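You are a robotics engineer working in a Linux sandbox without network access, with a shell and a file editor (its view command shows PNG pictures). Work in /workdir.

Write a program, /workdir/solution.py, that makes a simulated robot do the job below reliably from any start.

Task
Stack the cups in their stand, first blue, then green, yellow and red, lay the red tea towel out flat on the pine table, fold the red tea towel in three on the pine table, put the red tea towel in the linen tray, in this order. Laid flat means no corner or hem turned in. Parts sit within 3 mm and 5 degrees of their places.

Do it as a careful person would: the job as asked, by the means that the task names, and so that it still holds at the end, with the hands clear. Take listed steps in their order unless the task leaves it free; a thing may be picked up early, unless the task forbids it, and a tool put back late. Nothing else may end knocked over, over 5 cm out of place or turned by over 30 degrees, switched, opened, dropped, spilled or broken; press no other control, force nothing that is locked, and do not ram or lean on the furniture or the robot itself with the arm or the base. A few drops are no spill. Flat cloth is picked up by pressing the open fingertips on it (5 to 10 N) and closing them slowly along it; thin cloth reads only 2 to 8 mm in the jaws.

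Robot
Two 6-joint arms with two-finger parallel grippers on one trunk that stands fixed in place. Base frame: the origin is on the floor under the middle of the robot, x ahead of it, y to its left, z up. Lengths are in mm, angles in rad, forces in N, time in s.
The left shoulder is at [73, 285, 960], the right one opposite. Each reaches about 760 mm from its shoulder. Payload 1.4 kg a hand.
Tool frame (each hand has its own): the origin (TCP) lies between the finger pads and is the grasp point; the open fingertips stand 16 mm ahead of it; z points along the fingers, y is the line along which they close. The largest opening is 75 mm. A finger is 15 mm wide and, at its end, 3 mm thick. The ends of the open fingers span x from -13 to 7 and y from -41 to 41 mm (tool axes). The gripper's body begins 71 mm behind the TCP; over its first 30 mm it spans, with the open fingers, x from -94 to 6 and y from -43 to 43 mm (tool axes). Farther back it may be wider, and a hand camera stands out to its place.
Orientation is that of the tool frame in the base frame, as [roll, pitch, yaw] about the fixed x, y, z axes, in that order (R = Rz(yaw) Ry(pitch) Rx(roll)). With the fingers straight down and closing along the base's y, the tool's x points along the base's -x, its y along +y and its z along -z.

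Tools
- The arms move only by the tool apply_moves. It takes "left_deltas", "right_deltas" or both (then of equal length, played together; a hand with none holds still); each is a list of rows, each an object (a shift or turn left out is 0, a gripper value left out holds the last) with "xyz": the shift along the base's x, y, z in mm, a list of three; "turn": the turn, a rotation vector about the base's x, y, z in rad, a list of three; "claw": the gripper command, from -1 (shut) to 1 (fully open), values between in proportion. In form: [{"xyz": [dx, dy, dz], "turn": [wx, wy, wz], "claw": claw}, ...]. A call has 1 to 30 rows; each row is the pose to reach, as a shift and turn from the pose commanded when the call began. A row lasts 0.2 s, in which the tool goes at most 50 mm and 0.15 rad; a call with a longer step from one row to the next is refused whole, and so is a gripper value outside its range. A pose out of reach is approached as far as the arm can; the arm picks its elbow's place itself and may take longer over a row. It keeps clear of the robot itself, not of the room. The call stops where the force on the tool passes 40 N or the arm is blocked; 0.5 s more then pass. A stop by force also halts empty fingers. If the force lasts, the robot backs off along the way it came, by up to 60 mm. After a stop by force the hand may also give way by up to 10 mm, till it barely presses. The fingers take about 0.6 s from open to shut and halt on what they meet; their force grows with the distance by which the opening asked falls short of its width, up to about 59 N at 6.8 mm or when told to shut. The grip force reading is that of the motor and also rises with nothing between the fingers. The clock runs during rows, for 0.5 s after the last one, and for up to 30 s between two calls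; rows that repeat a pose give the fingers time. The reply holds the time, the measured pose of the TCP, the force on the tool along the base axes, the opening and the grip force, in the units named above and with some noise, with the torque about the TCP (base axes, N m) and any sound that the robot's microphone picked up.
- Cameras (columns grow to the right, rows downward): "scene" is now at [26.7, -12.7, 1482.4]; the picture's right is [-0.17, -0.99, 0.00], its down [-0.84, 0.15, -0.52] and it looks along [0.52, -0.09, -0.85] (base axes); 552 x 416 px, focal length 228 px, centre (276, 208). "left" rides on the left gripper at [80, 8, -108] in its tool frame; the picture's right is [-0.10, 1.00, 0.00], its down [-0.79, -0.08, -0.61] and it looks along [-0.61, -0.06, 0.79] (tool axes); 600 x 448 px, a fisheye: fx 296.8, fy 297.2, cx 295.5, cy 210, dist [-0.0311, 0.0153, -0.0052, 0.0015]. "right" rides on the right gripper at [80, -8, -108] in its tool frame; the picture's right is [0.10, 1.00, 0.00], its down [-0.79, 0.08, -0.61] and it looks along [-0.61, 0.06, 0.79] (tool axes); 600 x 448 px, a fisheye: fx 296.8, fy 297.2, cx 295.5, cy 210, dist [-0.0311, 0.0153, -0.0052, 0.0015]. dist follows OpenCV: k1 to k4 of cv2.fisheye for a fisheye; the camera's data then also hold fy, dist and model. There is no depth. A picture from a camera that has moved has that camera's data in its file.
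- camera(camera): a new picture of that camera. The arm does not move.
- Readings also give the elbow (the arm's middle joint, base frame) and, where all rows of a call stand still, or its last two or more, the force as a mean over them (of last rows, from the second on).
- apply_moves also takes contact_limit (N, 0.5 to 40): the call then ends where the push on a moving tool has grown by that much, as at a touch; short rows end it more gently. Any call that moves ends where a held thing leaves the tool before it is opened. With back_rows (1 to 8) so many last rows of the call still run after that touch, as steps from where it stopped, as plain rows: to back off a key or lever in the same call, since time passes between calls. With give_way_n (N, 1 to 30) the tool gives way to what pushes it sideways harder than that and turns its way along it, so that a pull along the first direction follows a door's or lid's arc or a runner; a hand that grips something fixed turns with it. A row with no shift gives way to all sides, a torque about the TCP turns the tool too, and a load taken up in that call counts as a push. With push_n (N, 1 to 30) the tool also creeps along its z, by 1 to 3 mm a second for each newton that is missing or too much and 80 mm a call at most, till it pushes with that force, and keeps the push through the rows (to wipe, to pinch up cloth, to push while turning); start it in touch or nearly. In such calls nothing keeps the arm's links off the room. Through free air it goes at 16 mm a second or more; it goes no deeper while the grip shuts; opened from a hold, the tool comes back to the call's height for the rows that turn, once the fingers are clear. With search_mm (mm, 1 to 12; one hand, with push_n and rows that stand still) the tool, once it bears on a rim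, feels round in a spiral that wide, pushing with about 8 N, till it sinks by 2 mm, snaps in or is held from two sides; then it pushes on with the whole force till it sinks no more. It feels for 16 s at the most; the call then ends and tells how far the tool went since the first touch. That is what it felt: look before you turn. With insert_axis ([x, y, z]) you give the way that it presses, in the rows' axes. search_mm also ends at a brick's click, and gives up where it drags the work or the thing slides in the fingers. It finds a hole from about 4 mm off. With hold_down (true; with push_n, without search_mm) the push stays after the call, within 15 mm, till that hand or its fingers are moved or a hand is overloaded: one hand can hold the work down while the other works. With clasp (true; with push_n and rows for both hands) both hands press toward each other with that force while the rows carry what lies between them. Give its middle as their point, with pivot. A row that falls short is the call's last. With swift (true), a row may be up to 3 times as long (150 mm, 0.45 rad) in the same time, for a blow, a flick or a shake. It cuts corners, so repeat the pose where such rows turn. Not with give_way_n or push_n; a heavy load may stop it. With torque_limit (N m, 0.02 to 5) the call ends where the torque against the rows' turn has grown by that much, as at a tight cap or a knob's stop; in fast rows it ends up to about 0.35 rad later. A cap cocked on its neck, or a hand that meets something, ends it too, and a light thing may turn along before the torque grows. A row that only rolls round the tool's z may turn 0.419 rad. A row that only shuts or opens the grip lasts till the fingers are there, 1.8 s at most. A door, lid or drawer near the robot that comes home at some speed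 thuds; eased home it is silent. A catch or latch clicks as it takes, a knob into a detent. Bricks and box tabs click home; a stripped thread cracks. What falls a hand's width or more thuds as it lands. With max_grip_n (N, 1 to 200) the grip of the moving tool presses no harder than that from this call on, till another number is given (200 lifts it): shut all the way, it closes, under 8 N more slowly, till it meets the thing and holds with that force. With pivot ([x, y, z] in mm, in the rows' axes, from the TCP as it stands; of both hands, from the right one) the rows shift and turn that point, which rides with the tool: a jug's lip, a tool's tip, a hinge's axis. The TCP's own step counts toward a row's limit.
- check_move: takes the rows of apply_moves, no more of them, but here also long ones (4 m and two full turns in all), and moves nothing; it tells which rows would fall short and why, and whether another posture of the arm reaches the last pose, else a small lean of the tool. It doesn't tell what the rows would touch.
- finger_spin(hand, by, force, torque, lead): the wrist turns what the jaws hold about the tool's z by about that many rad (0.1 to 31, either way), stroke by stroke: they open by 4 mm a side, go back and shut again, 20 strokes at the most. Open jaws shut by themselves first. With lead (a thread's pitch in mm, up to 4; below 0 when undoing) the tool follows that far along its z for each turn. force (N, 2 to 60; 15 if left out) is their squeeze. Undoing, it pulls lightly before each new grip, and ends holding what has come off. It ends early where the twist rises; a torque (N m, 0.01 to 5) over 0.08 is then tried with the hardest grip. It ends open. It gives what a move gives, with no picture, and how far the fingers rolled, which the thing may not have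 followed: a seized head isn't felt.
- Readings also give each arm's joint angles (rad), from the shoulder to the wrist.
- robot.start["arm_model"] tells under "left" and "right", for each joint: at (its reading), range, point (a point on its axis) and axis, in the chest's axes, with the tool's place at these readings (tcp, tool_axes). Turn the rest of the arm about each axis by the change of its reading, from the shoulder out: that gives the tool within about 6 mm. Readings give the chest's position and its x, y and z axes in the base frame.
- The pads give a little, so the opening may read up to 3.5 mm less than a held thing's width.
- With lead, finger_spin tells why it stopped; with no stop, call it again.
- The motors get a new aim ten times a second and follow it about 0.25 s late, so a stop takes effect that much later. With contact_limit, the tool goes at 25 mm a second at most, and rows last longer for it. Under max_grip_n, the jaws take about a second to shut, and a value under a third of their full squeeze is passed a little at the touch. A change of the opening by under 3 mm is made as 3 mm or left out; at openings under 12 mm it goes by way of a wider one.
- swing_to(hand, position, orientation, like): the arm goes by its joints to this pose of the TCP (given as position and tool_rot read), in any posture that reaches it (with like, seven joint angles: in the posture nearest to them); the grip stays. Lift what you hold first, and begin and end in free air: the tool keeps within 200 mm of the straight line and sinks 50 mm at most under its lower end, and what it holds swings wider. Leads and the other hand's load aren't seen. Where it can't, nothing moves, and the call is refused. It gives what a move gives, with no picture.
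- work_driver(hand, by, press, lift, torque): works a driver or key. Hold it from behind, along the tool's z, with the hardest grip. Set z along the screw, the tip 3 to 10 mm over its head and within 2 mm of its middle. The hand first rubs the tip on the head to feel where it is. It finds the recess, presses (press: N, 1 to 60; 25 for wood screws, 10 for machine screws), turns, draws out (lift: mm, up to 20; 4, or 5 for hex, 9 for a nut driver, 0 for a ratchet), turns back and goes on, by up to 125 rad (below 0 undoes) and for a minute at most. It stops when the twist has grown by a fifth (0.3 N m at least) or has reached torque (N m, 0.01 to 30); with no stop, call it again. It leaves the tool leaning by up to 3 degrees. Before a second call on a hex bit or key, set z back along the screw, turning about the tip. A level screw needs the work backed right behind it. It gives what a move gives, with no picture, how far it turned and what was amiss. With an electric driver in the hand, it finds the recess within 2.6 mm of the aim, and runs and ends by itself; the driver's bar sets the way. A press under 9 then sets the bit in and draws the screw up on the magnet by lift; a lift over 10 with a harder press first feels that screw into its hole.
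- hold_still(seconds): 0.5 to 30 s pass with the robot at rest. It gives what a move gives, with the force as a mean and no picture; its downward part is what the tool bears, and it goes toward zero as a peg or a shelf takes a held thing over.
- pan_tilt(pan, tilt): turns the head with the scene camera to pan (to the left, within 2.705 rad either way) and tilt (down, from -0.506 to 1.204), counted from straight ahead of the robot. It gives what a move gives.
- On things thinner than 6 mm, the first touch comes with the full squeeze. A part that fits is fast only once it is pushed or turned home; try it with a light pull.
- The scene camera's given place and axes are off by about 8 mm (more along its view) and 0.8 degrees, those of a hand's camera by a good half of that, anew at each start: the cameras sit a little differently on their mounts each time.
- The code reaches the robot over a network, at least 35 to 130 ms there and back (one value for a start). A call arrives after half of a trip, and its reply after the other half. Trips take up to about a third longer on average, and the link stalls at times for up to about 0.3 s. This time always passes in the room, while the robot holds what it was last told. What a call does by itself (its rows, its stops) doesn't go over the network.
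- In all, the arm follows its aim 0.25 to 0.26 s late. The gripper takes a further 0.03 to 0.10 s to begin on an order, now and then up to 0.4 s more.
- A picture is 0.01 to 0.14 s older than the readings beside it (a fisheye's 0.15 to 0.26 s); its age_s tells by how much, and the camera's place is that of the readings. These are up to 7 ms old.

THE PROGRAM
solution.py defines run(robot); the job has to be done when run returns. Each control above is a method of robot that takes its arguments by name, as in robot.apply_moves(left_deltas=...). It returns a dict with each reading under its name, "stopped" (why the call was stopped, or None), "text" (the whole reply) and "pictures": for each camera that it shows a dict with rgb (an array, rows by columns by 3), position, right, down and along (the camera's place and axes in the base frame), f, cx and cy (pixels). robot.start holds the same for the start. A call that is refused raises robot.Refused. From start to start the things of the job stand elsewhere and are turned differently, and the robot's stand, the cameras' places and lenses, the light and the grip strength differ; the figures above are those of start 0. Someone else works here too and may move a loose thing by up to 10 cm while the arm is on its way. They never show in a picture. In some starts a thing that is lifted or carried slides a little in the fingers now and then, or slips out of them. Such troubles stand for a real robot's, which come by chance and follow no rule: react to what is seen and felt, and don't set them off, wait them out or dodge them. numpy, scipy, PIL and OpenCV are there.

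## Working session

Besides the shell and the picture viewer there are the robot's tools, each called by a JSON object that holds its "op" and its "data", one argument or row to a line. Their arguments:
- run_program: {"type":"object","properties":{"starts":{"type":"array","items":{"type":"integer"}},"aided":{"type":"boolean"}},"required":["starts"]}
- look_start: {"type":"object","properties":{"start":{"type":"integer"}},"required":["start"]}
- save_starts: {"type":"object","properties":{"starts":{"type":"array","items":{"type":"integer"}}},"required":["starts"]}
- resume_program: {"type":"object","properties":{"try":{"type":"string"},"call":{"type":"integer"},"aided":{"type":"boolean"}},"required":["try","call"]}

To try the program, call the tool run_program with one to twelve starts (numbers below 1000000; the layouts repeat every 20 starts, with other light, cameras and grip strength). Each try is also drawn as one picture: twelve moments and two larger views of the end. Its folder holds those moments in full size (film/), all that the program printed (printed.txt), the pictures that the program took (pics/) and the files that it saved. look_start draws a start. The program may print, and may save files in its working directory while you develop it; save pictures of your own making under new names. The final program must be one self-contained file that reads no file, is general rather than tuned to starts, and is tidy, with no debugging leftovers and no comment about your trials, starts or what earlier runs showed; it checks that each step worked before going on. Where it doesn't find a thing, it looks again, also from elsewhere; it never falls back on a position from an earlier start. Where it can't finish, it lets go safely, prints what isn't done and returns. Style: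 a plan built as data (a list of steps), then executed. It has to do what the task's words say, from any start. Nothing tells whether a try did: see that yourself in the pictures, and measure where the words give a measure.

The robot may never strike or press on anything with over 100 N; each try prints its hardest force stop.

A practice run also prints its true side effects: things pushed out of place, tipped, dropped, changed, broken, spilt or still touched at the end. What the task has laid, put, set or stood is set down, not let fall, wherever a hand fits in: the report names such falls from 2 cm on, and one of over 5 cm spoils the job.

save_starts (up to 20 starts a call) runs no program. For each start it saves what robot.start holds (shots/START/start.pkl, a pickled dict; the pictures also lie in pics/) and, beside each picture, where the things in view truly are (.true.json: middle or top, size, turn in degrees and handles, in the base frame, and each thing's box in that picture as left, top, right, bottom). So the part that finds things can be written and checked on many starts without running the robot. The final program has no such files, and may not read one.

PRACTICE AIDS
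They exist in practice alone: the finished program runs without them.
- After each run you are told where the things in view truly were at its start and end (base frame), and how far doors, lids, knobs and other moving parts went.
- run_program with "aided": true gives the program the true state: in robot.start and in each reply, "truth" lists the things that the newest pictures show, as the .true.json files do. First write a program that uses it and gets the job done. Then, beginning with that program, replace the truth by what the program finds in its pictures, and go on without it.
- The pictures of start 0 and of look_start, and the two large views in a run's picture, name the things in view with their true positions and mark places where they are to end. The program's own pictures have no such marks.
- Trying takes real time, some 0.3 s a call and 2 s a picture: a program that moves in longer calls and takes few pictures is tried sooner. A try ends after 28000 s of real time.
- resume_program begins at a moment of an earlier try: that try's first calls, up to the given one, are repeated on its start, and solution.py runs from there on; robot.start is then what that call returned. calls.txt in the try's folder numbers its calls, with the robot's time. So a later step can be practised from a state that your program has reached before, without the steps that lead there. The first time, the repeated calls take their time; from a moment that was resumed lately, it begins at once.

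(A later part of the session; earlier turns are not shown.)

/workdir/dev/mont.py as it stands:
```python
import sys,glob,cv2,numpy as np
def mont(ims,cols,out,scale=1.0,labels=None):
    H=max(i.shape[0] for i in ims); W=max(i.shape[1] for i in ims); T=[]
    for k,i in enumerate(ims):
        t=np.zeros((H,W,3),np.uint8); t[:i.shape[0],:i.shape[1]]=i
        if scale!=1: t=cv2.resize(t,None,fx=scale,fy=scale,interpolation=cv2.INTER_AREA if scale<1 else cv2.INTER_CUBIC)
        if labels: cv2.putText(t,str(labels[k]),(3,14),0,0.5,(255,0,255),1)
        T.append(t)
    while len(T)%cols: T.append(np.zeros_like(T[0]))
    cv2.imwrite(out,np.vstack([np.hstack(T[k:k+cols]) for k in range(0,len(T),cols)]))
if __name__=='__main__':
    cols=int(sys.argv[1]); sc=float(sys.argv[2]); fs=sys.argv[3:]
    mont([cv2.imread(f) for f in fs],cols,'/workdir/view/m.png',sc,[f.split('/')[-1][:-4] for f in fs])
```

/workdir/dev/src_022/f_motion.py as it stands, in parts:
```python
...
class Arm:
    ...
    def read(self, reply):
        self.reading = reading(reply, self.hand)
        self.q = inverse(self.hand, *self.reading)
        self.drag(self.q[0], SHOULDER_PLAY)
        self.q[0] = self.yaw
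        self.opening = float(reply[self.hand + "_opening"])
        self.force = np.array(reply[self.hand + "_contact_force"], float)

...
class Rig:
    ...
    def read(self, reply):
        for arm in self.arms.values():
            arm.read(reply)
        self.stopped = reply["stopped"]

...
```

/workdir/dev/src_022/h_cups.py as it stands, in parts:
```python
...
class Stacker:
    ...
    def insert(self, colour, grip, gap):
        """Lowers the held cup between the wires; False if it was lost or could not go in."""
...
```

```bash
cd /workdir; for r in runs/011_start5 runs/011_start9 runs/012_start{0,1,10,3,4,7}; do echo == $r; grep -E "held|above|seated" $r/printed.txt | python3 -c "
import sys,re
out=[]
for l in sys.stdin:
    v=re.findall(r'-?\d+\.?\d*',l)
    if 'held' in l: out.append('%s:H(%s,%s p%s)'%(v[0],v[1],v[3],v[5]))
    elif 'above' in l: out.append('A(%s,%s,%s)'%tuple(v[1:4]))
    else: out.append('S(%s,%s,%s F%s)'%(v[1],v[2],v[3],v[6]))
print(' '.join(out))"; grep both $r/printed.txt | awk '{printf "%s ",$NF}'; echo; done; sed -n '/^44 stack/,/^77 stack/p' runs/012_start0/printed.txt | cut -c1-150
```

```text
== runs/011_start5

m1.34 m1.70 m1.40 m1.05 m0.94 m1.23 m1.30 m1.33 m1.16 m1.06 m1.20 m0.87 m1.10 m1.03 m1.11 m0.50 m0.83 m0.77 m0.92 m0.97 
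== runs/011_start9

m1.35 m1.30 m1.38 m1.08 m0.91 m1.13 m1.27 m1.27 m1.12 m0.97 m1.00 m1.00 m0.90 m1.13 m1.08 m1.00 m1.40 m1.27 m1.05 m1.00 
== runs/012_start0
87:H(47.3,29.7 p-1.1) 89:H(48.1,29.6 p-2.2) 91:H(48.1,30.6 p-2.) A(0.1,0.5,-1.8) S(-1.9,-0.4,4.9 F1.3) S(-1.9,-0.7,4.7 F2.5) S(-1.9,-0.7,4.7 F2.5) 123:H(45.4,29.4 p-1.2) 125:H(45.5,29.8 p-1.9) 127:H(45.4,30.1 p-2.2) A(1.6,1.7,-3.8) S(-2.4,-1.1,2.6 F1.3) S(-2.3,-1.5,2.3 F1.3) S(-2.2,-1.5,2.4 F1.6) 150:H(49.4,25.4 p-2.5) 152:H(49.,25.9 p-3.5) 154:H(49.1,26.1 p-3.9) A(-0.5,0.7,0.) S(-1.9,-0.2,3.5 F1.7) S(-2.5,-0.2,3. F1.8) S(-2.5,-0.2,3.1 F1.1) 174:H(47.2,27.9 p17.3) 176:H(46.3,25.5 p5.5) 178:H(46.5,25.6 p5.7) A(0.1,-0.,-1.) S(-3.,-1.8,3.7 F0.6) S(-3.3,-2.5,3.4 F1.4) S(-3.5,-1.9,3.4 F1.6)
m0.56 m0.57 m0.51 m0.45 m0.42 m0.40 m0.42 m0.47 m0.45 m0.21 m0.26 m0.26 
== runs/012_start1
45:H(48.1,31.4 p-1.1) A(0.6,0.5,0.2) S(-2.7,-0.,1.5 F2.3) S(-3.,0.5,1.3 F1.9) S(-2.9,0.2,1.3 F2.5) 76:H(47.1,28.3 p-1.6) A(0.4,0.,0.6) S(-2.7,1.2,1.5 F2.1) S(-2.5,0.9,1.7 F1.6) S(-2.5,1.,1.6 F1.8) 105:H(47.9,29.4 p-2.6) A(-0.3,0.1,0.7) S(-2.1,-0.2,2.6 F1.4) S(-2.1,0.2,2.8 F0.1) S(-2.2,0.2,2.8 F0.8) 133:H(46.7,29.5 p-1.) A(-0.5,-0.6,1.) S(-2.8,0.2,2.3 F1.1) S(-2.7,-0.,2.4 F1.4) S(-2.7,-0.1,2.3 F1.2)
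m0.49 m0.41 m0.43 m0.32 
== runs/012_start10
47:H(47.9,29.7 p-1.5) A(0.3,1.3,-0.7) S(-2.4,0.3,1.5 F1.5) S(-2.6,1.,1.5 F1.2) S(-2.6,1.,1.5 F0.9) 93:H(45.7,29.5 p-0.8) 95:H(46.3,30.1 p-1.1) 97:H(46.8,30.4 p-1.5) A(-0.6,-0.1,0.) S(-2.4,1.3,2.8 F2.3) S(-2.4,1.3,2.8 F1.7) S(-2.5,1.3,2.9 F2.4) 119:H(46.,29.1 p-1.5) 121:H(46.,29.6 p-1.6) 123:H(46.,29.8 p-2.2) A(0.,-0.2,-0.7) S(-2.4,1.2,3.4 F2.) S(-2.7,0.9,3.2 F1.7) S(-2.7,0.9,3.2 F1.7) 153:H(46.9,31.8 p-0.5) 155:H(47.5,32.5 p-0.9) A(0.2,1.,-0.6) S(-1.8,-0.4,2.7 F1.1) S(-2.1,-0.2,2.5 F1.2) S(-2.2,-0.2,2.5 F1.7)
m0.52 m0.40 m0.39 m0.38 m0.33 m0.33 m0.32 m0.33 m0.28 
== runs/012_start3
55:H(50.3,30.6 p-1.8) 57:H(53.,31.5 p-2.) 59:H(54.5,31.6 p-2.3) A(-1.2,-0.7,0.8) S(-2.5,-0.1,1.2 F2.6) S(-3.3,-0.5,1.4 F2.) S(-3.1,-0.2,1.1 F1.4) 93:H(47.6,30.7 p-1.4) A(2.1,-0.,-2.7) S(-7.3,-0.3,8.3 F2.) S(-5.5,-0.6,6.1 F0.4) S(-3.3,0.7,2.9 F-0.2) 116:H(48.3,29. p-1.5) 118:H(48.9,29.4 p-1.6) 120:H(49.5,29.6 p-1.5) A(0.5,0.4,0.) S(-2.5,-0.4,2.3 F1.4) S(-2.7,0.1,2.5 F-0.2) S(-2.8,-0.1,2.7 F-0.4) 151:H(47.,31.2 p-6.4) 153:H(51.6,32. p-5.4) 155:H(54.,31.8 p-4.7) A(-2.1,0.,1.7) S(-4.7,0.7,4.1 F2.2) S(-4.4,0.4,4.1 F2.6) S(-4.4,0.4,4. F2.7)
m0.48 m0.45 m0.40 m0.35 m0.33 m0.37 m0.34 m0.38 m0.38 m0.40 
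== runs/012_start4
65:H(47.1,29.1 p-1.) 67:H(47.4,29.7 p-1.9) 69:H(47.9,30.1 p-2.6) A(-0.4,0.9,-0.5) S(-3.,-0.5,3. F1.2) S(-2.9,0.2,2.7 F1.2) S(-2.9,-0.4,2.8 F2.4) 144:H(47.8,31.1 p24.) 146:H(49.4,30.7 p23.8) 148:H(50.6,30.5 p24.) A(-17.3,-1.1,47.9) S(-20.3,-1.4,60.2 F10.8) S(-21.1,-1.3,65.9 F0.4) S(-21.3,-1.7,65.4 F0.3) 172:H(47.2,29.3 p0.4) A(-1.,0.,1.) S(-2.4,-0.8,2.6 F1.4) S(-2.3,0.1,2.4 F0.7) S(-2.1,-0.4,2.6 F1.3) 216:H(46.4,29.6 p-1.4) 218:H(46.6,30. p-1.8) 220:H(46.8,30.2 p-2.2) A(-0.4,0.,0.8) S(-4.6,-0.3,3.5 F0.5) S(-4.4,-0.,3.2 F-0.1) S(-4.4,0.4,3.2 F0.5)
m0.50 m0.51 m0.48 m0.34 m0.37 m0.35 m0.41 m0.34 m0.38 m0.33 
== runs/012_start7
44:H(46.4,29.1 p-1.8) 46:H(47.4,29.8 p-2.5) A(0.2,-0.4,-0.7) S(-2.8,2.2,2.4 F1.4) S(-2.7,1.3,2.3 F1.4) S(-2.8,1.9,2.3 F1.) 73:H(47.,29.4 p-1.6) A(-0.7,1.,0.5) S(-2.,0.1,2.4 F1.4) S(-1.9,0.3,2.4 F1.7) S(-2.,0.3,2.4 F2.2) 114:H(45.8,28. p-1.3) A(0.1,0.5,1.) S(-2.8,1.,2.4 F2.) S(-2.6,1.3,2.3 F1.9) S(-2.6,1.3,2.3 F2.) 142:H(45.6,31.3 p-1.1) 144:H(45.9,31.5 p-1.7) A(0.3,-0.8,-0.7) S(-3.1,0.4,2.3 F1.1) S(-3.7,1.2,2.2 F1.8) S(-3.4,1.2,2. F0.1)
m0.39 m0.45 m0.43 m0.36 m0.35 m0.33 
44 stack blue 1 ['yellow']
46 see yellow [ 584.3 -301.5  738.5] y-74 t2.0 m0.99 [ 587.  -303.   741.5] y-74 t0.3 m0.97
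49 grip 52.8
51 down True 52.6 [-2.3 -1.5  1.4]
54 see yellow [ 625.9 -286.4  740. ] y-179 t0.0 m0.00 [ 620.  -283.9  733.9] y-179 t3.3 m0.52
  [stopped] 55 stopped in row 18 (right hand): the arm was blocked; the commanded pose is now the measured one
66 found yellow [ 613.4 -286.5  739.7] y-168 t2.1 m0.99
66 found red [ 491.6 -479.8  743.7] y-154 t1.7 m1.00
66 found blue [ 335.2 -226.   741.4] y86 t1.7 m0.99
66 found green [ 363.8 -434.   745.7] y-180 t1.8 m0.98
66 stack blue 1 []
69 see blue [ 335.2 -226.   741.4] y86 t1.7 m0.99 [ 335.4 -225.8  743.9] y86 t0.8 m0.74
71 grip 52.8
74 down True 52.3 [-2.2 -0.5 18.5]
77 see blue [ 405.8 -267.   740. ] y-150 t0.0 m0.00 [ 403.1 -266.4  742.3] y-150 t0.9 m0.70
77 stack blue 1 []
```

```bash
cd /workdir; python3 - <<'E'
exec(open('/workdir/dev/load.py').read())
for run,calls in (('012_start6',(31,32,33,34,35)),('012_start6',(125,126,127,128,129)),('012_start0',(71,72,73,74,75,76)),('012_start4',(40,41,42,43,44,45))):
    log=pickle.load(open('runs/%s/log.pkl'%run,'rb')); print(run)
    for i in calls:
        n,kw,r=log[i]
        if n!='apply_moves': print(i,n); continue
        d=kw['right_deltas']
        print(i,len(d),np.round(d[-1]['xyz'],1),np.round(d[-1]['turn'],2),'->',r['right_position'],r['right_contact_force'],r['right_opening'],r['right_grip_force'],np.array(r['right_joint angles']),r['text'][:0],r.get('sound',''))
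E
```

```text
012_start6
31 3 [0. 0. 0.] [0. 0. 0.] -> [472.3, -184.8, 771.4] [1.2, -0.2, 0.2] 52.7 53.4 [ 0.3   0.92  0.    1.33  0.84  1.58 -0.26]  
32 16 [49.  87.2 13.6] [ 0.09  0.03 -1.07] -> [526.1, -99.0, 794.2] [-5.3, -1.8, -0.3] 52.7 54.1 [0.34 1.22 0.   0.66 1.2  1.57 0.86]  
33 5 [ -3.9  -0.7 -35.1] [-0.    0.01 -0.  ] -> [526.3, -98.6, 791.8] [1.9, -0.2, 11.2] 52.7 54.1 [0.34 1.2  0.   0.7  1.17 1.57 0.86]  
34 3 [0. 0. 0.] [0. 0. 0.] -> [527.7, -99.5, 796.9] [-4.0, -2.3, 0.6] 74.6 0.1 [0.34 1.19 0.   0.69 1.17 1.57 0.86]  
35 8 [ 6.7 -1.2 92.3] [-0.01 -0.03 -0.  ] -> [538.0, -94.0, 853.0] [-5.8, -2.1, -2.0] 74.6 0.0 [0.34 1.2  0.   0.45 1.36 1.58 0.87]  
012_start6
125 3 [0. 0. 0.] [0. 0. 0.] -> [543.1, -98.7, 773.1] [2.4, 0.0, -0.5] 53.2 53.9 [0.39 1.14 0.   0.88 0.89 1.67 0.48]  
126 28 [ 1.6 -1.   7.3] [-0.16 -0.05  2.45] -> [550.0, -101.6, 792.4] [2.4, 1.1, 2.0] 52.8 52.1 [ 0.41  1.15  0.    0.79  1.2   1.4  -1.96]  
127 5 [ -3.3   0.6 -29.3] [-0.    0.01  0.  ] -> [549.9, -100.8, 790.2] [4.2, 1.7, 10.8] 52.8 51.8 [ 0.41  1.14  0.    0.81  1.18  1.4  -1.96]  
128 3 [0. 0. 0.] [0. 0. 0.] -> [550.2, -102.0, 793.1] [-3.7, -1.7, 0.0] 74.8 0.1 [ 0.41  1.13  0.    0.81  1.19  1.4  -1.96]  
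129 8 [ 8.2  1.3 92.4] [ 0.   -0.04 -0.  ] -> [554.0, -98.3, 861.6] [-4.2, -2.7, 0.1] 74.8 0.2 [ 0.41  1.1   0.    0.61  1.39  1.4  -1.96]  
012_start0
71 3 [0. 0. 0.] [0. 0. 0.] -> [339.7, -231.9, 770.4] [-0.1, 0.5, 2.5] 52.8 58.6 [ 0.4   0.43  0.    2.23  0.57  1.59 -1.79]  
72 30 [ 28.5 -10.   19.2] [0.27 0.15 2.87] -> [364.5, -243.7, 788.4] [-1.0, 0.3, -0.5] 52.3 56.8 [0.06 0.52 0.   1.98 0.74 1.6  1.26]  
73 9 [ 40.9 -23.6  -2.2] [-0.07 -0.02 -0.72] -> [405.3, -266.2, 786.2] [-3.0, -0.5, -0.2] 52.3 56.5 [-0.01  0.55  0.    1.94  0.76  1.6   1.91]  
74 5 [ -1.3   1.9 -27.6] [ 0.01 -0.   -0.  ] -> [405.1, -266.0, 783.6] [-3.6, -1.1, 16.0] 52.3 56.8 [-0.01  0.56  0.    1.94  0.75  1.59  1.91]  
75 3 [0. 0. 0.] [0. 0. 0.] -> [407.1, -266.4, 760.9] [1.0, 0.4, 0.9] 74.9 0.0 [-0.01  0.62  0.    1.95  0.68  1.59  1.91]  
76 6 [ 5.7 -0.1 64. ] [-0.   -0.02  0.  ] -> [408.9, -266.7, 815.9] [-0.1, -0.1, -1.8] 74.9 0.0 [-0.02  0.49  0.    1.89  0.86  1.59  1.91]  
012_start4
40 3 [0. 0. 0.] [0. 0. 0.] -> [482.4, -266.7, 776.6] [0.5, 0.4, 2.0] 53.1 57.3 [ 0.27  1.05  0.    1.17  1.13  1.83 -1.13]  
41 30 [ 2.4 41.8 34.1] [-0.2  -0.49 -3.08] -> [479.2, -224.3, 798.6] [3.0, 0.8, -1.6] 52.8 56.3 [0.08 0.73 0.   1.56 0.86 1.58 1.76]  
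42 4 [ -0.7  -2.6 -18.8] [ 0.01  0.02 -0.11] -> [482.3, -226.6, 790.4] [-0.7, 0.9, 0.1] 52.8 56.5 [0.07 0.73 0.   1.6  0.82 1.57 1.88]  
43 5 [  0.9   1.1 -23.3] [ 0.01 -0.01  0.02] -> [482.5, -225.6, 788.5] [-0.6, -1.2, 11.5] 52.8 56.6 [0.07 0.74 0.   1.6  0.81 1.55 1.86]  
44 3 [0. 0. 0.] [0. 0. 0.] -> [482.2, -225.6, 789.7] [-0.9, -0.2, -0.5] 74.7 0.0 [0.07 0.73 0.   1.6  0.81 1.55 1.86]  
45 7 [ 4.5  0.7 92.6] [ 0.02 -0.02  0.01] -> [484.8, -225.3, 845.9] [-1.1, 0.8, -1.0] 74.7 0.0 [0.07 0.65 0.   1.51 0.98 1.54 1.86]  
```

```bash
cd /workdir; grep -h -A1 "seated" runs/012_start{0,1,10,3,4,7}/printed.txt | grep " see " | cut -c1-150; python3 - <<'E'
import sys,glob,cv2
sys.path.insert(0,'dev')
from mont import mont
L=[(6,182),(6,187),(6,206),(8,156),(8,165),(8,178),(8,145),(0,174)]
ims=[];lab=[]
for s,n in L:
    f=glob.glob('runs/012_start%d/t%03d_*.jpg'%(s,n))
    if f: ims.append(cv2.imread(f[0])); lab.append('%d %d'%(s,n))
mont(ims,4,'view/m.png',0.55,lab)
E
```

```text
102 see blue [ 666.6 -495.8  746. ] y129 t0.0 m0.00 [ 663.1 -491.   746.9] y129 t1.5 m0.84
138 see green [ 672.3 -493.7  785. ] y129 t0.0 m0.00 [ 679.  -502.2  784.5] y129 t0.8 m0.87
163 see yellow [ 673.2 -494.8  824. ] y129 t0.0 m0.00 [ 679.4 -502.7  823.9] y129 t1.2 m0.88
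188 see red [ 670.2 -496.5  863. ] y129 t0.0 m0.00 [ 671.7 -496.6  865.1] y129 t3.0 m0.77
56 see blue [ 594.1 -292.7  746. ] y-178 t0.0 m0.00 [ 596.9 -294.4  745.7] y-178 t1.6 m0.73
84 see green [ 595.9 -292.5  785. ] y-178 t0.0 m0.00 [ 596.8 -295.   784.9] y-178 t1.0 m0.50
113 see yellow [ 596.9 -291.7  824. ] y-178 t0.0 m0.00 [ 601.3 -289.1  825.3] y-178 t4.8 m0.77
143 see red [ 596.5 -291.6  863. ] y-178 t0.0 m0.00 [ 601.2 -292.1  864.3] y-178 t2.2 m0.85
55 see blue [ 613.6 -217.3  746. ] y-150 t0.0 m0.00 [ 614.  -219.   747.1] y-150 t2.9 m0.87
109 see green [ 615.6 -217.3  785. ] y-150 t0.0 m0.00 [ 623.2 -212.4  784.8] y-150 t2.3 m0.88
134 see yellow [ 615.8 -217.1  824. ] y-150 t0.0 m0.00 [ 622.4 -213.5  824.4] y-150 t2.3 m0.82
164 see red [ 616.7 -216.8  863. ] y-150 t0.0 m0.00 [ 619.6 -214.3  864.3] y-150 t2.8 m0.93
71 see blue [ 594.3 -214.2  746. ] y-177 t0.0 m0.00 [ 592.3 -214.9  745.6] y-177 t2.3 m0.67
104 see green [ 597.3 -216.4  785. ] y-177 t0.0 m0.00 [ 604.1 -216.7  784.8] y-177 t4.2 m0.71
129 see yellow [ 597.7 -215.   824. ] y-177 t0.0 m0.00 [ 604.  -215.8  824.4] y-177 t4.6 m0.75
167 see red [ 597.9 -211.4  863. ] y-177 t0.0 m0.00 [ 602.7 -212.3  863.9] y-177 t4.8 m0.85
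79 see blue [ 660.8 -341.   746. ] y174 t0.0 m0.00 [ 659.9 -341.5  747.2] y174 t1.4 m0.87
160 see green [ 679.  -340.9  785. ] y174 t0.0 m0.00 [ 677.  -343.1  785.6] y174 t0.8 m0.46
183 see yellow [ 664.1 -339.5  824. ] y174 t0.0 m0.00 [ 670.9 -341.6  823.9] y174 t1.7 m0.60
230 see red [ 666.2 -338.7  863. ] y174 t0.0 m0.00 [ 669.3 -339.7  864.5] y174 t1.6 m0.93
54 see blue [ 623.8 -320.2  746. ] y-160 t0.0 m0.00 [ 621.9 -320.8  746.9] y-160 t2.0 m0.82
84 see green [ 624.8 -319.1  785. ] y-160 t0.0 m0.00 [ 634.2 -316.7  784.6] y-160 t1.0 m0.87
122 see yellow [ 625.3 -318.4  824. ] y-160 t0.0 m0.00 [ 630.8 -314.8  824.8] y-160 t4.2 m0.69
155 see red [ 625.8 -317.5  863. ] y-160 t0.0 m0.00 [ 628.8 -318.3  864. ] y-160 t1.6 m0.94
```

View /workdir/view/m.png

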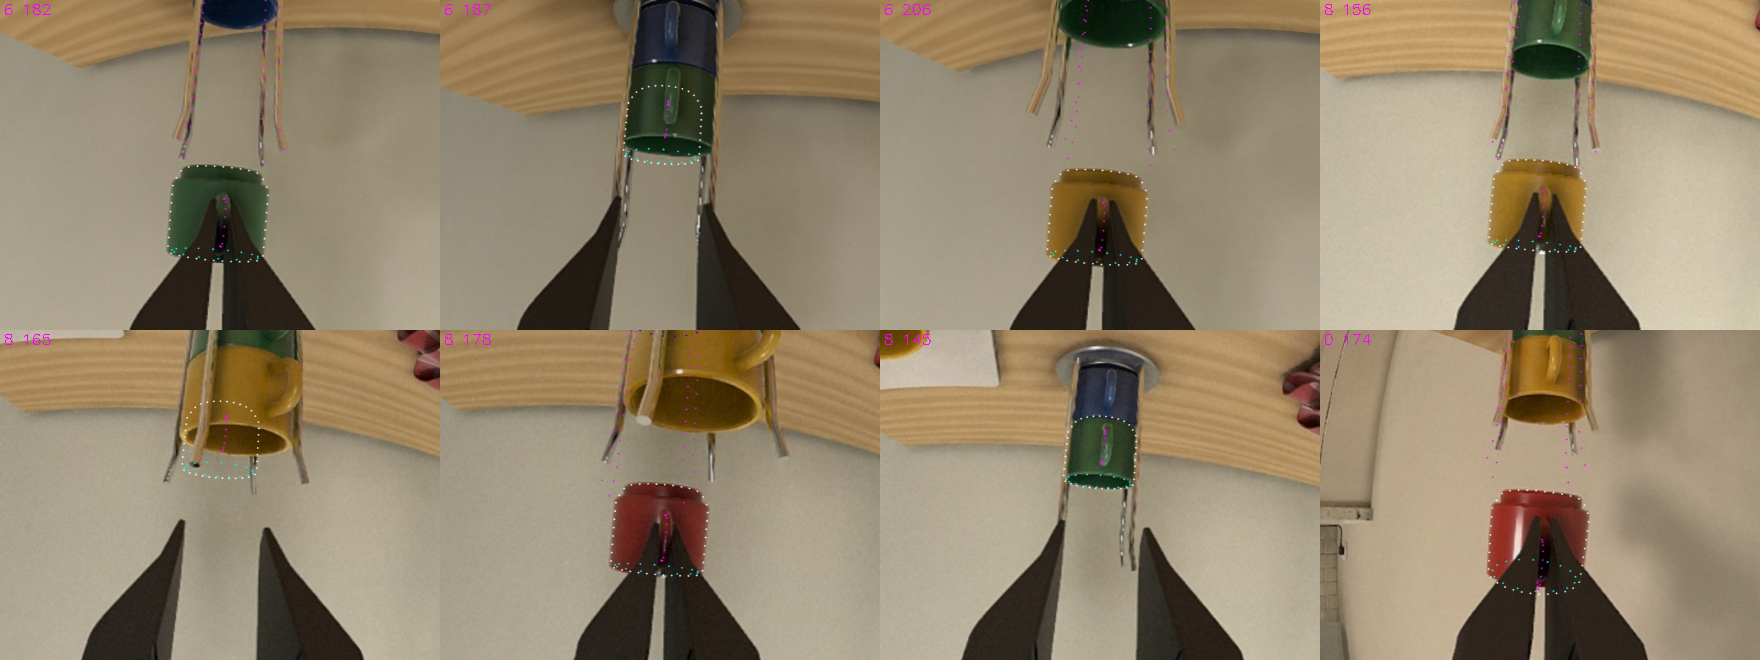

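```bash
cd /workdir; python3 - <<'E'
exec(open('/workdir/dev/load.py').read())
for run,calls in (('012_start6',range(182,190)),('012_start8',range(158,167)),('012_start8',range(139,146))):
    log=pickle.load(open('runs/%s/log.pkl'%run,'rb')); print(run)
    for i in calls:
        n,kw,r=log[i]
        if n!='apply_moves': print(i,n,r.get('clock')); continue
        d=kw['right_deltas']
        print(i,r['clock'],len(d),np.round(d[-1]['xyz'],1),d[-1].get('claw'),'->',r['right_position'],r['right_contact_force'],r['right_opening'],r['right_grip_force'],r['text'][-120:].replace('\n',' ') if 'ound' in r['text'] else '')
E
grep -v "^ *$" runs/012_start8/calls.txt | sed -n '160,168p' | cut -c1-200
```

```text
012_start6
182 camera None
183 337.1 14 [   0.7    8.8 -106.4] None -> [616.6, -245.8, 834.7] [0.4, 0.1, 0.3] 5.0 53.9 
184 338.7 5 [ -0.6  -2.7 -12.8] None -> [616.5, -245.7, 826.4] [-2.7, -0.1, 2.4] 5.0 53.9 
185 340.1 3 [0. 0. 0.] -0.040000000000000036 -> [618.3, -246.6, 828.2] [-0.8, 0.1, 1.9] 34.4 0.0 
186 342.6 10 [-37.   22.8  79.9] None -> [576.0, -227.3, 887.3] [1.5, -0.9, -1.3] 36.0 0.1 
187 camera None
188 344.1 4 [-0.9  2.8 54.2] None -> [578.2, -225.1, 944.7] [0.1, -0.3, -1.6] 36.0 0.1 
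189 350.2 25 [-224.2  -27.6 -127.7] 1.0 -> [357.3, -247.0, 823.7] [0.9, 0.7, -1.3] 75.0 0.0 
012_start8
158 289.0 2 [-0.3 -5.3 -1.7] None -> [510.8, -325.9, 859.4] [-0.1, -0.3, 1.0] 5.0 58.5 
159 290.6 5 [ -0.2  -0.  -12.7] None -> [512.4, -326.0, 850.0] [-1.4, 0.5, 2.3] 5.0 58.9 
160 291.6 2 [-4.  -0.7 -3.7] None -> [512.1, -326.5, 849.6] [-0.9, 0.4, 2.4] 5.0 59.4 
161 292.7 2 [8.1 4.9 7.5] None -> [512.3, -324.1, 850.0] [-4.7, -0.1, 0.5] 5.0 59.1 
162 293.7 2 [0.  0.9 0. ] None -> [512.3, -324.0, 850.0] [-2.9, 0.4, 0.5] 5.0 59.0 
163 295.1 3 [0. 0. 0.] -0.040000000000000036 -> [512.8, -324.1, 850.4] [-2.4, 0.4, 0.9] 34.3 0.1 
164 297.7 10 [-45.5  -3.5  71.3] None -> [471.1, -322.8, 917.1] [0.1, 1.0, -0.7] 36.0 0.1 
165 camera None
166 298.9 2 [-4.9 -0.7 11.7] None -> [465.7, -324.2, 927.1] [-0.6, -0.8, -2.2] 36.0 0.0 
012_start8
139 260.6 5 [ -3.6   1.9 -22.7] None -> [510.2, -323.5, 810.0] [-0.9, -0.5, 1.9] 4.8 59.2 
140 261.6 2 [ 3.3 -4.5  2.6] None -> [510.5, -325.6, 810.0] [-1.7, 0.9, 0.9] 4.8 58.6 
141 262.6 2 [0. 0. 0.] None -> [510.5, -325.6, 810.0] [-2.6, 0.4, 1.0] 4.8 59.0 
142 263.6 2 [0. 0. 0.] None -> [510.6, -325.7, 810.1] [-1.9, 0.5, 0.1] 4.8 58.6 
143 265.0 3 [0. 0. 0.] -0.040000000000000036 -> [510.5, -325.6, 809.8] [-2.8, -0.3, 1.1] 35.8 0.1 
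144 267.7 10 [-44.2   1.5  70.6] None -> [466.5, -323.9, 873.7] [0.2, 0.6, -1.9] 36.0 0.0 
145 camera None
160 291.6 s apply_moves
161 292.7 s apply_moves
162 293.7 s apply_moves
163 295.1 s apply_moves
164 297.7 s apply_moves
165 297.8 s camera
166 298.9 s apply_moves
167 304.3 s apply_moves
168 304.4 s camera
```

```bash
cd /workdir; wc -l src/*.py dev/harness.py; cat src/a_geometry.py src/b_view.py
```

```text
   138 src/a_geometry.py
   166 src/b_view.py
   236 src/c_calibration.py
   355 src/d_things.py
    94 src/e_room.py
   173 src/f_motion.py
   106 src/g_worker.py
   290 src/h_cups.py
   231 src/i_pinching.py
    65 src/j_outline.py
   323 src/k_towel.py
    74 dev/harness.py
  2251 total
"""Stack four cups in their stand, then spread, fold and put away a tea towel.

Lengths are in mm and angles in rad. "World" poses are the robot's readings corrected by a
calibration that the program makes against the table at the start of the job.
"""
from dataclasses import dataclass, field
from functools import lru_cache
from itertools import combinations, product
from typing import NamedTuple

import cv2
import numpy as np
from scipy import ndimage
from scipy.optimize import least_squares
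from scipy.spatial.distance import cdist
from scipy.spatial.transform import Rotation

HANDS = ("left", "right")
UP = np.array([0.0, 0.0, 1.0])
deg = np.radians


class Failure(Exception):
    """A step could not be done."""


# ---------------------------------------------------------------- geometry

def rot(vector):
    return cv2.Rodrigues(np.asarray(vector, float))[0]


def rot_z(angle):
    return rot([0.0, 0.0, angle])


def turn_of(matrix):
    return Rotation.from_matrix(matrix).as_rotvec()


def wrap(angle):
    return (angle + np.pi) % (2 * np.pi) - np.pi


def unit(vector):
    vector = np.asarray(vector, float)
    return vector / (np.linalg.norm(vector, axis=-1, keepdims=True) + 1e-12)


def length(vector):
    return np.linalg.norm(vector, axis=-1)


def heading(angle):
    return np.array([np.cos(angle), np.sin(angle), 0.0])


def bearing(vector):
    return float(np.arctan2(vector[1], vector[0]))


def at_height(point, z):
    return np.array([point[0], point[1], z], float)


def tool(yaw, lean=0.0):
    """Tool axes with the fingers down, swung by lean towards the heading yaw (camera behind)."""
    return rot_z(yaw) @ rot([0.0, -lean, 0.0]) @ np.diag([-1.0, 1.0, -1.0])


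def between(a, b, share):
    """The pose that lies the given share of the way from pose a to pose b."""
    return a[0] + share * (b[0] - a[0]), rot(share * turn_of(b[1] @ a[1].T)) @ a[1]


# ---------------------------------------------------------------- arm kinematics

SHOULDER = {"left": np.array([60.0, 300.0, 960.0]), "right": np.array([60.0, -300.0, 960.0])}
SHOULDER_OUT, UPPER_ARM, FOREARM, FOREARM_BEND = 20.0, 264.0, 252.2, 0.2402
WRIST, HAND_ALONG, HAND_ACROSS = 73.9, 166.4, 44.0
JOINT_LOW = np.array([-2.58, -1.536, 0.42, -1.536, -1.536, -2.059])
JOINT_HIGH = np.array([2.58, 2.059, 3.054, 1.536, 1.536, 2.059])
JOINT_FRICTION = np.array([0.0067, 0.012, 0.012, 0.010, 0.007, 0.006])
SHOULDER_PLAY = 0.0027


def chain(hand, q):
    """Points on the six joint axes, those axes, and the tool's position and axes."""
    out, side = heading(q[0]), heading(q[0] + np.pi / 2)

    def link(angle):
        return np.sin(angle) * out + np.cos(angle) * UP

    pitch = q[1] + q[2] + q[3]
    shoulder = SHOULDER[hand] + SHOULDER_OUT * out
    elbow = shoulder + UPPER_ARM * link(q[1])
    wrist = elbow + FOREARM * link(q[1] + q[2] - FOREARM_BEND)
    centre = wrist + WRIST * link(pitch)
    level = link(pitch + np.pi / 2)
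    z = np.cos(q[4]) * link(pitch) + np.sin(q[4]) * side
    across = np.cos(q[4]) * side - np.sin(q[4]) * link(pitch)
    x = np.cos(q[5]) * level + np.sin(q[5]) * across
    y = np.cos(q[5]) * across - np.sin(q[5]) * level
    points = np.array([SHOULDER[hand], shoulder, elbow, wrist, centre, centre])
    axes = np.array([UP, side, side, side, -level, z])
    return points, axes, centre + HAND_ALONG * z + HAND_ACROSS * x, np.array([x, y, z]).T


def forward(hand, q):
    return chain(hand, q)[2:]


def jacobian(hand, q):
    points, axes, position, _ = chain(hand, q)
    return np.vstack([np.cross(axes, position - points).T, axes.T])


def inverse(hand, position, axes):
    """Joint angles for a tool pose; past the arm's reach the elbow angle runs out of range."""
    centre = position - HAND_ALONG * axes[:, 2] - HAND_ACROSS * axes[:, 0] - SHOULDER[hand]
    yaw = bearing(centre)
    x, _, z = (rot_z(-yaw) @ axes).T
    pitch = np.arctan2(z[0], z[2]) % (2 * np.pi)
    out = np.hypot(centre[0], centre[1]) - SHOULDER_OUT - WRIST * np.sin(pitch)
    up = centre[2] - WRIST * np.cos(pitch)
    cosine = (out ** 2 + up ** 2 - UPPER_ARM ** 2 - FOREARM ** 2) / (2 * UPPER_ARM * FOREARM)
    bend = np.arccos(np.clip(cosine, -1, 1))
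    lift = np.arctan2(out, up) - np.arctan2(FOREARM * np.sin(bend), UPPER_ARM + FOREARM * np.cos(bend))
    level = np.array([np.cos(pitch), 0.0, -np.sin(pitch)])
    swing = np.arcsin(np.clip(z[1], -1, 1))
    across = np.array([-z[1] * np.sin(pitch), np.cos(swing), -z[1] * np.cos(pitch)])
    elbow = bend + FOREARM_BEND
    return np.array([yaw, lift, elbow - max(cosine - 1, 0), pitch - lift - elbow, swing,
                     np.arctan2(x @ across, x @ level)])


def joint_margin(q):
    return float(min((q - JOINT_LOW).min(), (JOINT_HIGH - q).min()))


# ---------------------------------------------------------------- pictures

WOOD_CHROMA = np.array([0.215, 0.375])
FINGER_TIP = np.array([5.0, 39.3, 16.0])


def sample(image, pixels, outside=0.0):
    """Bilinear samples of an image at pixel positions of any shape."""
    flat = np.nan_to_num(np.asarray(pixels, np.float32), nan=-9.0).reshape(-1, 2)
    padded = np.resize(flat, (-(-len(flat) // 1024), 1024, 2))
    values = cv2.remap(image, np.clip(padded, -9, 3000), None, cv2.INTER_LINEAR,
                       borderValue=(outside,) * 4)
    return values.reshape(-1, *image.shape[2:])[:len(flat)].reshape(pixels.shape[:-1] + image.shape[2:])


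def blur(image, sigma):
    return cv2.GaussianBlur(image, (0, 0), sigma)


def ramp(values, low, high):
    return np.clip((values - low) / (high - low), 0, 1).astype(np.float32)


class View:
    """One picture, with the pose of its camera in the world."""

    def __init__(self, name, picture, arm=None):
        self.name, self.picture = name, picture
        if arm:
            self.q, self.opening, self.tool, self.read_tool = arm.q, arm.opening, arm.pose, arm.reading
        self.fisheye = picture.get("model") == "fisheye"
        self.focal = np.array([picture["f"], picture.get("fy", picture["f"])], float)
        self.centre = np.array([picture["cx"], picture["cy"]], float)
        u, _, vt = np.linalg.svd(np.array([picture[k] for k in ("right", "down", "along")], float).T)
        self.given = np.array(picture["position"], float), u @ vt
        self.position, self.axes = self.given
        self.rgb = np.asarray(picture["rgb"])
        logs = np.log(blur(self.rgb.astype(np.float32), 0.6) + 8)
        self.light = logs.mean(2)
        self.raw_chroma = np.dstack([logs[..., 0] - logs[..., 1], logs[..., 1] - logs[..., 2]])
        self.chroma, self.scores = self.raw_chroma, {}
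        self.clear = self.lens()

    def lens(self):
        """1 where the lens shows anything."""
        rim = 1.045 * self.focal[0] if self.fisheye else np.inf
        return (length(self.pixel_grid() - self.centre) < rim).astype(np.float32)

    def pixel_grid(self):
        return np.dstack(np.meshgrid(*map(np.arange, self.light.shape[::-1]))).astype(np.float32)

    def bent(self, angle):
        square, k = angle * angle, self.picture["dist"]
        return angle * (1 + square * (k[0] + square * (k[1] + square * (k[2] + square * k[3]))))

    def project(self, points):
        local = (np.asarray(points, float) - self.position) @ self.axes
        if not self.fisheye:
            return self.centre + self.focal * local[..., :2] / np.maximum(local[..., 2:], 1.0)
        radius = length(local[..., :2])[..., None] + 1e-9
        return self.centre + self.focal * self.bent(np.arctan2(radius, local[..., 2:])) * local[..., :2] / radius

    def own_rays(self, pixels):
        """Unit rays through pixels, in the camera's axes."""
        flat = (np.asarray(pixels, float) - self.centre) / self.focal
        depth = np.ones(flat.shape[:-1] + (1,))
        if self.fisheye:
            radius = length(flat)[..., None] + 1e-9
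            angle = radius.copy()
            for _ in range(4):
                angle += radius - self.bent(angle)
            flat, depth = flat / radius * np.sin(angle), np.cos(angle)
        return unit(np.concatenate([flat, depth], -1))

    def rays(self, pixels):
        return self.own_rays(pixels) @ self.axes.T

    def on_plane(self, pixels, z):
        rays = self.rays(pixels)
        return self.position + rays * (z - self.position[2]) / np.minimum(rays[..., 2:], -1e-3)

    def look(self, image, points, outside=0.0):
        return sample(image, self.project(points), outside)

    def sees(self, points):
        return self.look(self.clear, points) > 0.99

    def features(self):
        return np.dstack([0.7 * self.light, 1.5 * self.chroma])

    def normals(self, points, outward):
        """Pixels of outline points and the outline's unit normals there, pointing outward.

        outward holds two world vectors for each point: the tangent, and a way out of the shape."""
        pixels = self.project(points)
        tangent = unit(self.project(points + outward[:, 0]) - pixels)
        normal = np.c_[-tangent[:, 1], tangent[:, 0]]
        away = ((self.project(points + outward[:, 1]) - pixels) * normal).sum(1)
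        return pixels, normal * np.where(away < 0, -1, 1)[:, None]

    def cover(self, points, grow=0):
        """Mask of the convex hull of world points."""
        mask = np.zeros(self.light.shape, np.uint8)
        pixels = np.clip(self.project(points.reshape(-1, 3)), -2000, 2000)
        cv2.fillConvexPoly(mask, cv2.convexHull(np.round(pixels * 8).astype(np.int32)), 1, shift=3)
        return cv2.dilate(mask, np.ones((2 * grow + 1,) * 2, np.uint8)) > 0

    def mask_gripper(self, position, axes):
        """Marks the pixels that this camera's own hand covers."""
        self.clear = self.lens()
        for part in gripper_parts(self.opening)[:5]:
            self.clear[self.cover(position + lattice(part, 15.0) @ axes.T, 3)] = 0


def box(xs, ys, zs):
    return np.array([[x, y, z] for x in xs for y in ys for z in zs], float)


def lattice(corners, step):
    """Points at most a step apart on all lines between the corners of a convex part."""
    lines = [np.linspace(a, b, int(length(a - b) / step) + 2) for a, b in combinations(corners, 2)]
    return np.vstack(lines)


def gripper_parts(opening):
    """Corners of the hand's convex parts in tool axes: fingers, palm, wrist, camera and its stalk."""
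    tip = np.array([[7, 0, 16], [7, 3, 16], [-3, 0, 16], [-3, 3, 16], [8, 0, -8], [7, 9, -8], [-26, 0, -8], [-26, 6, -8]])
    root = np.array([[8, 0, -8], [7, 9, -8], [-26, 0, -8], [-26, 6, -8], [9, 0, -66], [9, 27, -58], [8, 20, -36],
                     [-92, 0, -54], [-92, 24, -54]])
    fingers = [(part + [0, opening / 2, 0]) * [1, side, 1] for part in (tip, root) for side in (1, -1)]
    return fingers + [box((6, -94), (-45, 45), (-66, -88)), box((-14, -128), (-45, 45), (-140, -215)),
                      box((-14, -93), (-32, 32), (-85, -140)),
                      np.array([[x, y, z] for x, z in ((91, -107), (102, -123), (84, -140), (68, -119)) for y in (-22, 22)]),
                      box((-14, 75), (-12, 12), (-121, -129))]


def strongest_step(profiles, offsets, sharpness=0.3):
    """Where each sampled profile of edge strength peaks, and how strongly."""
    index = (profiles * np.exp(-sharpness * (offsets / offsets[-1]) ** 2)).argmax(1)
    inside = (index > 0) & (index < len(offsets) - 1)
    return offsets[index], profiles[np.arange(len(index)), index] * inside


def finger_tip_pixels(views):
    """Pixels of the open fingertips, from pictures with differing backgrounds; None if unclear."""
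    view = views[0]
    light = np.max([np.log(blur(v.rgb.astype(np.float32), 0.7).max(2) + 8) for v in views], 0)
    position, axes = view.tool
    shifts = np.dstack(np.meshgrid(*[np.arange(-14, 14.1, 0.5)] * 2)).reshape(-1, 1, 2)
    found = []
    for side in (1, -1):
        outline = np.array([[-9, -1.2, 0], [0, -1.2, 0], [0, 1.2, 0], [-2, 7.5, -17]]) * [1, side, 1]
        tip = FINGER_TIP * [1, side, 1]
        corners = view.project(position + (tip + outline) @ axes.T)
        points, normals = [], []
        for a, b, count in zip(corners, corners[1:], (10, 8, 10)):
            points += [a + (b - a) * t for t in np.linspace(0.15, 0.85, count)]
            normals += [unit([b[1] - a[1], a[0] - b[0]]) * side] * count
        points, normals = np.array(points) + shifts, 1.5 * np.array(normals)
        score = np.clip(sample(light, points + normals) - sample(light, points - normals), -0.2, 1.5).mean(1)
        if score.max() < 0.15:
            return None
        found.append(view.project(position + axes @ tip) + shifts[score.argmax(), 0])
    return np.array(found)
```

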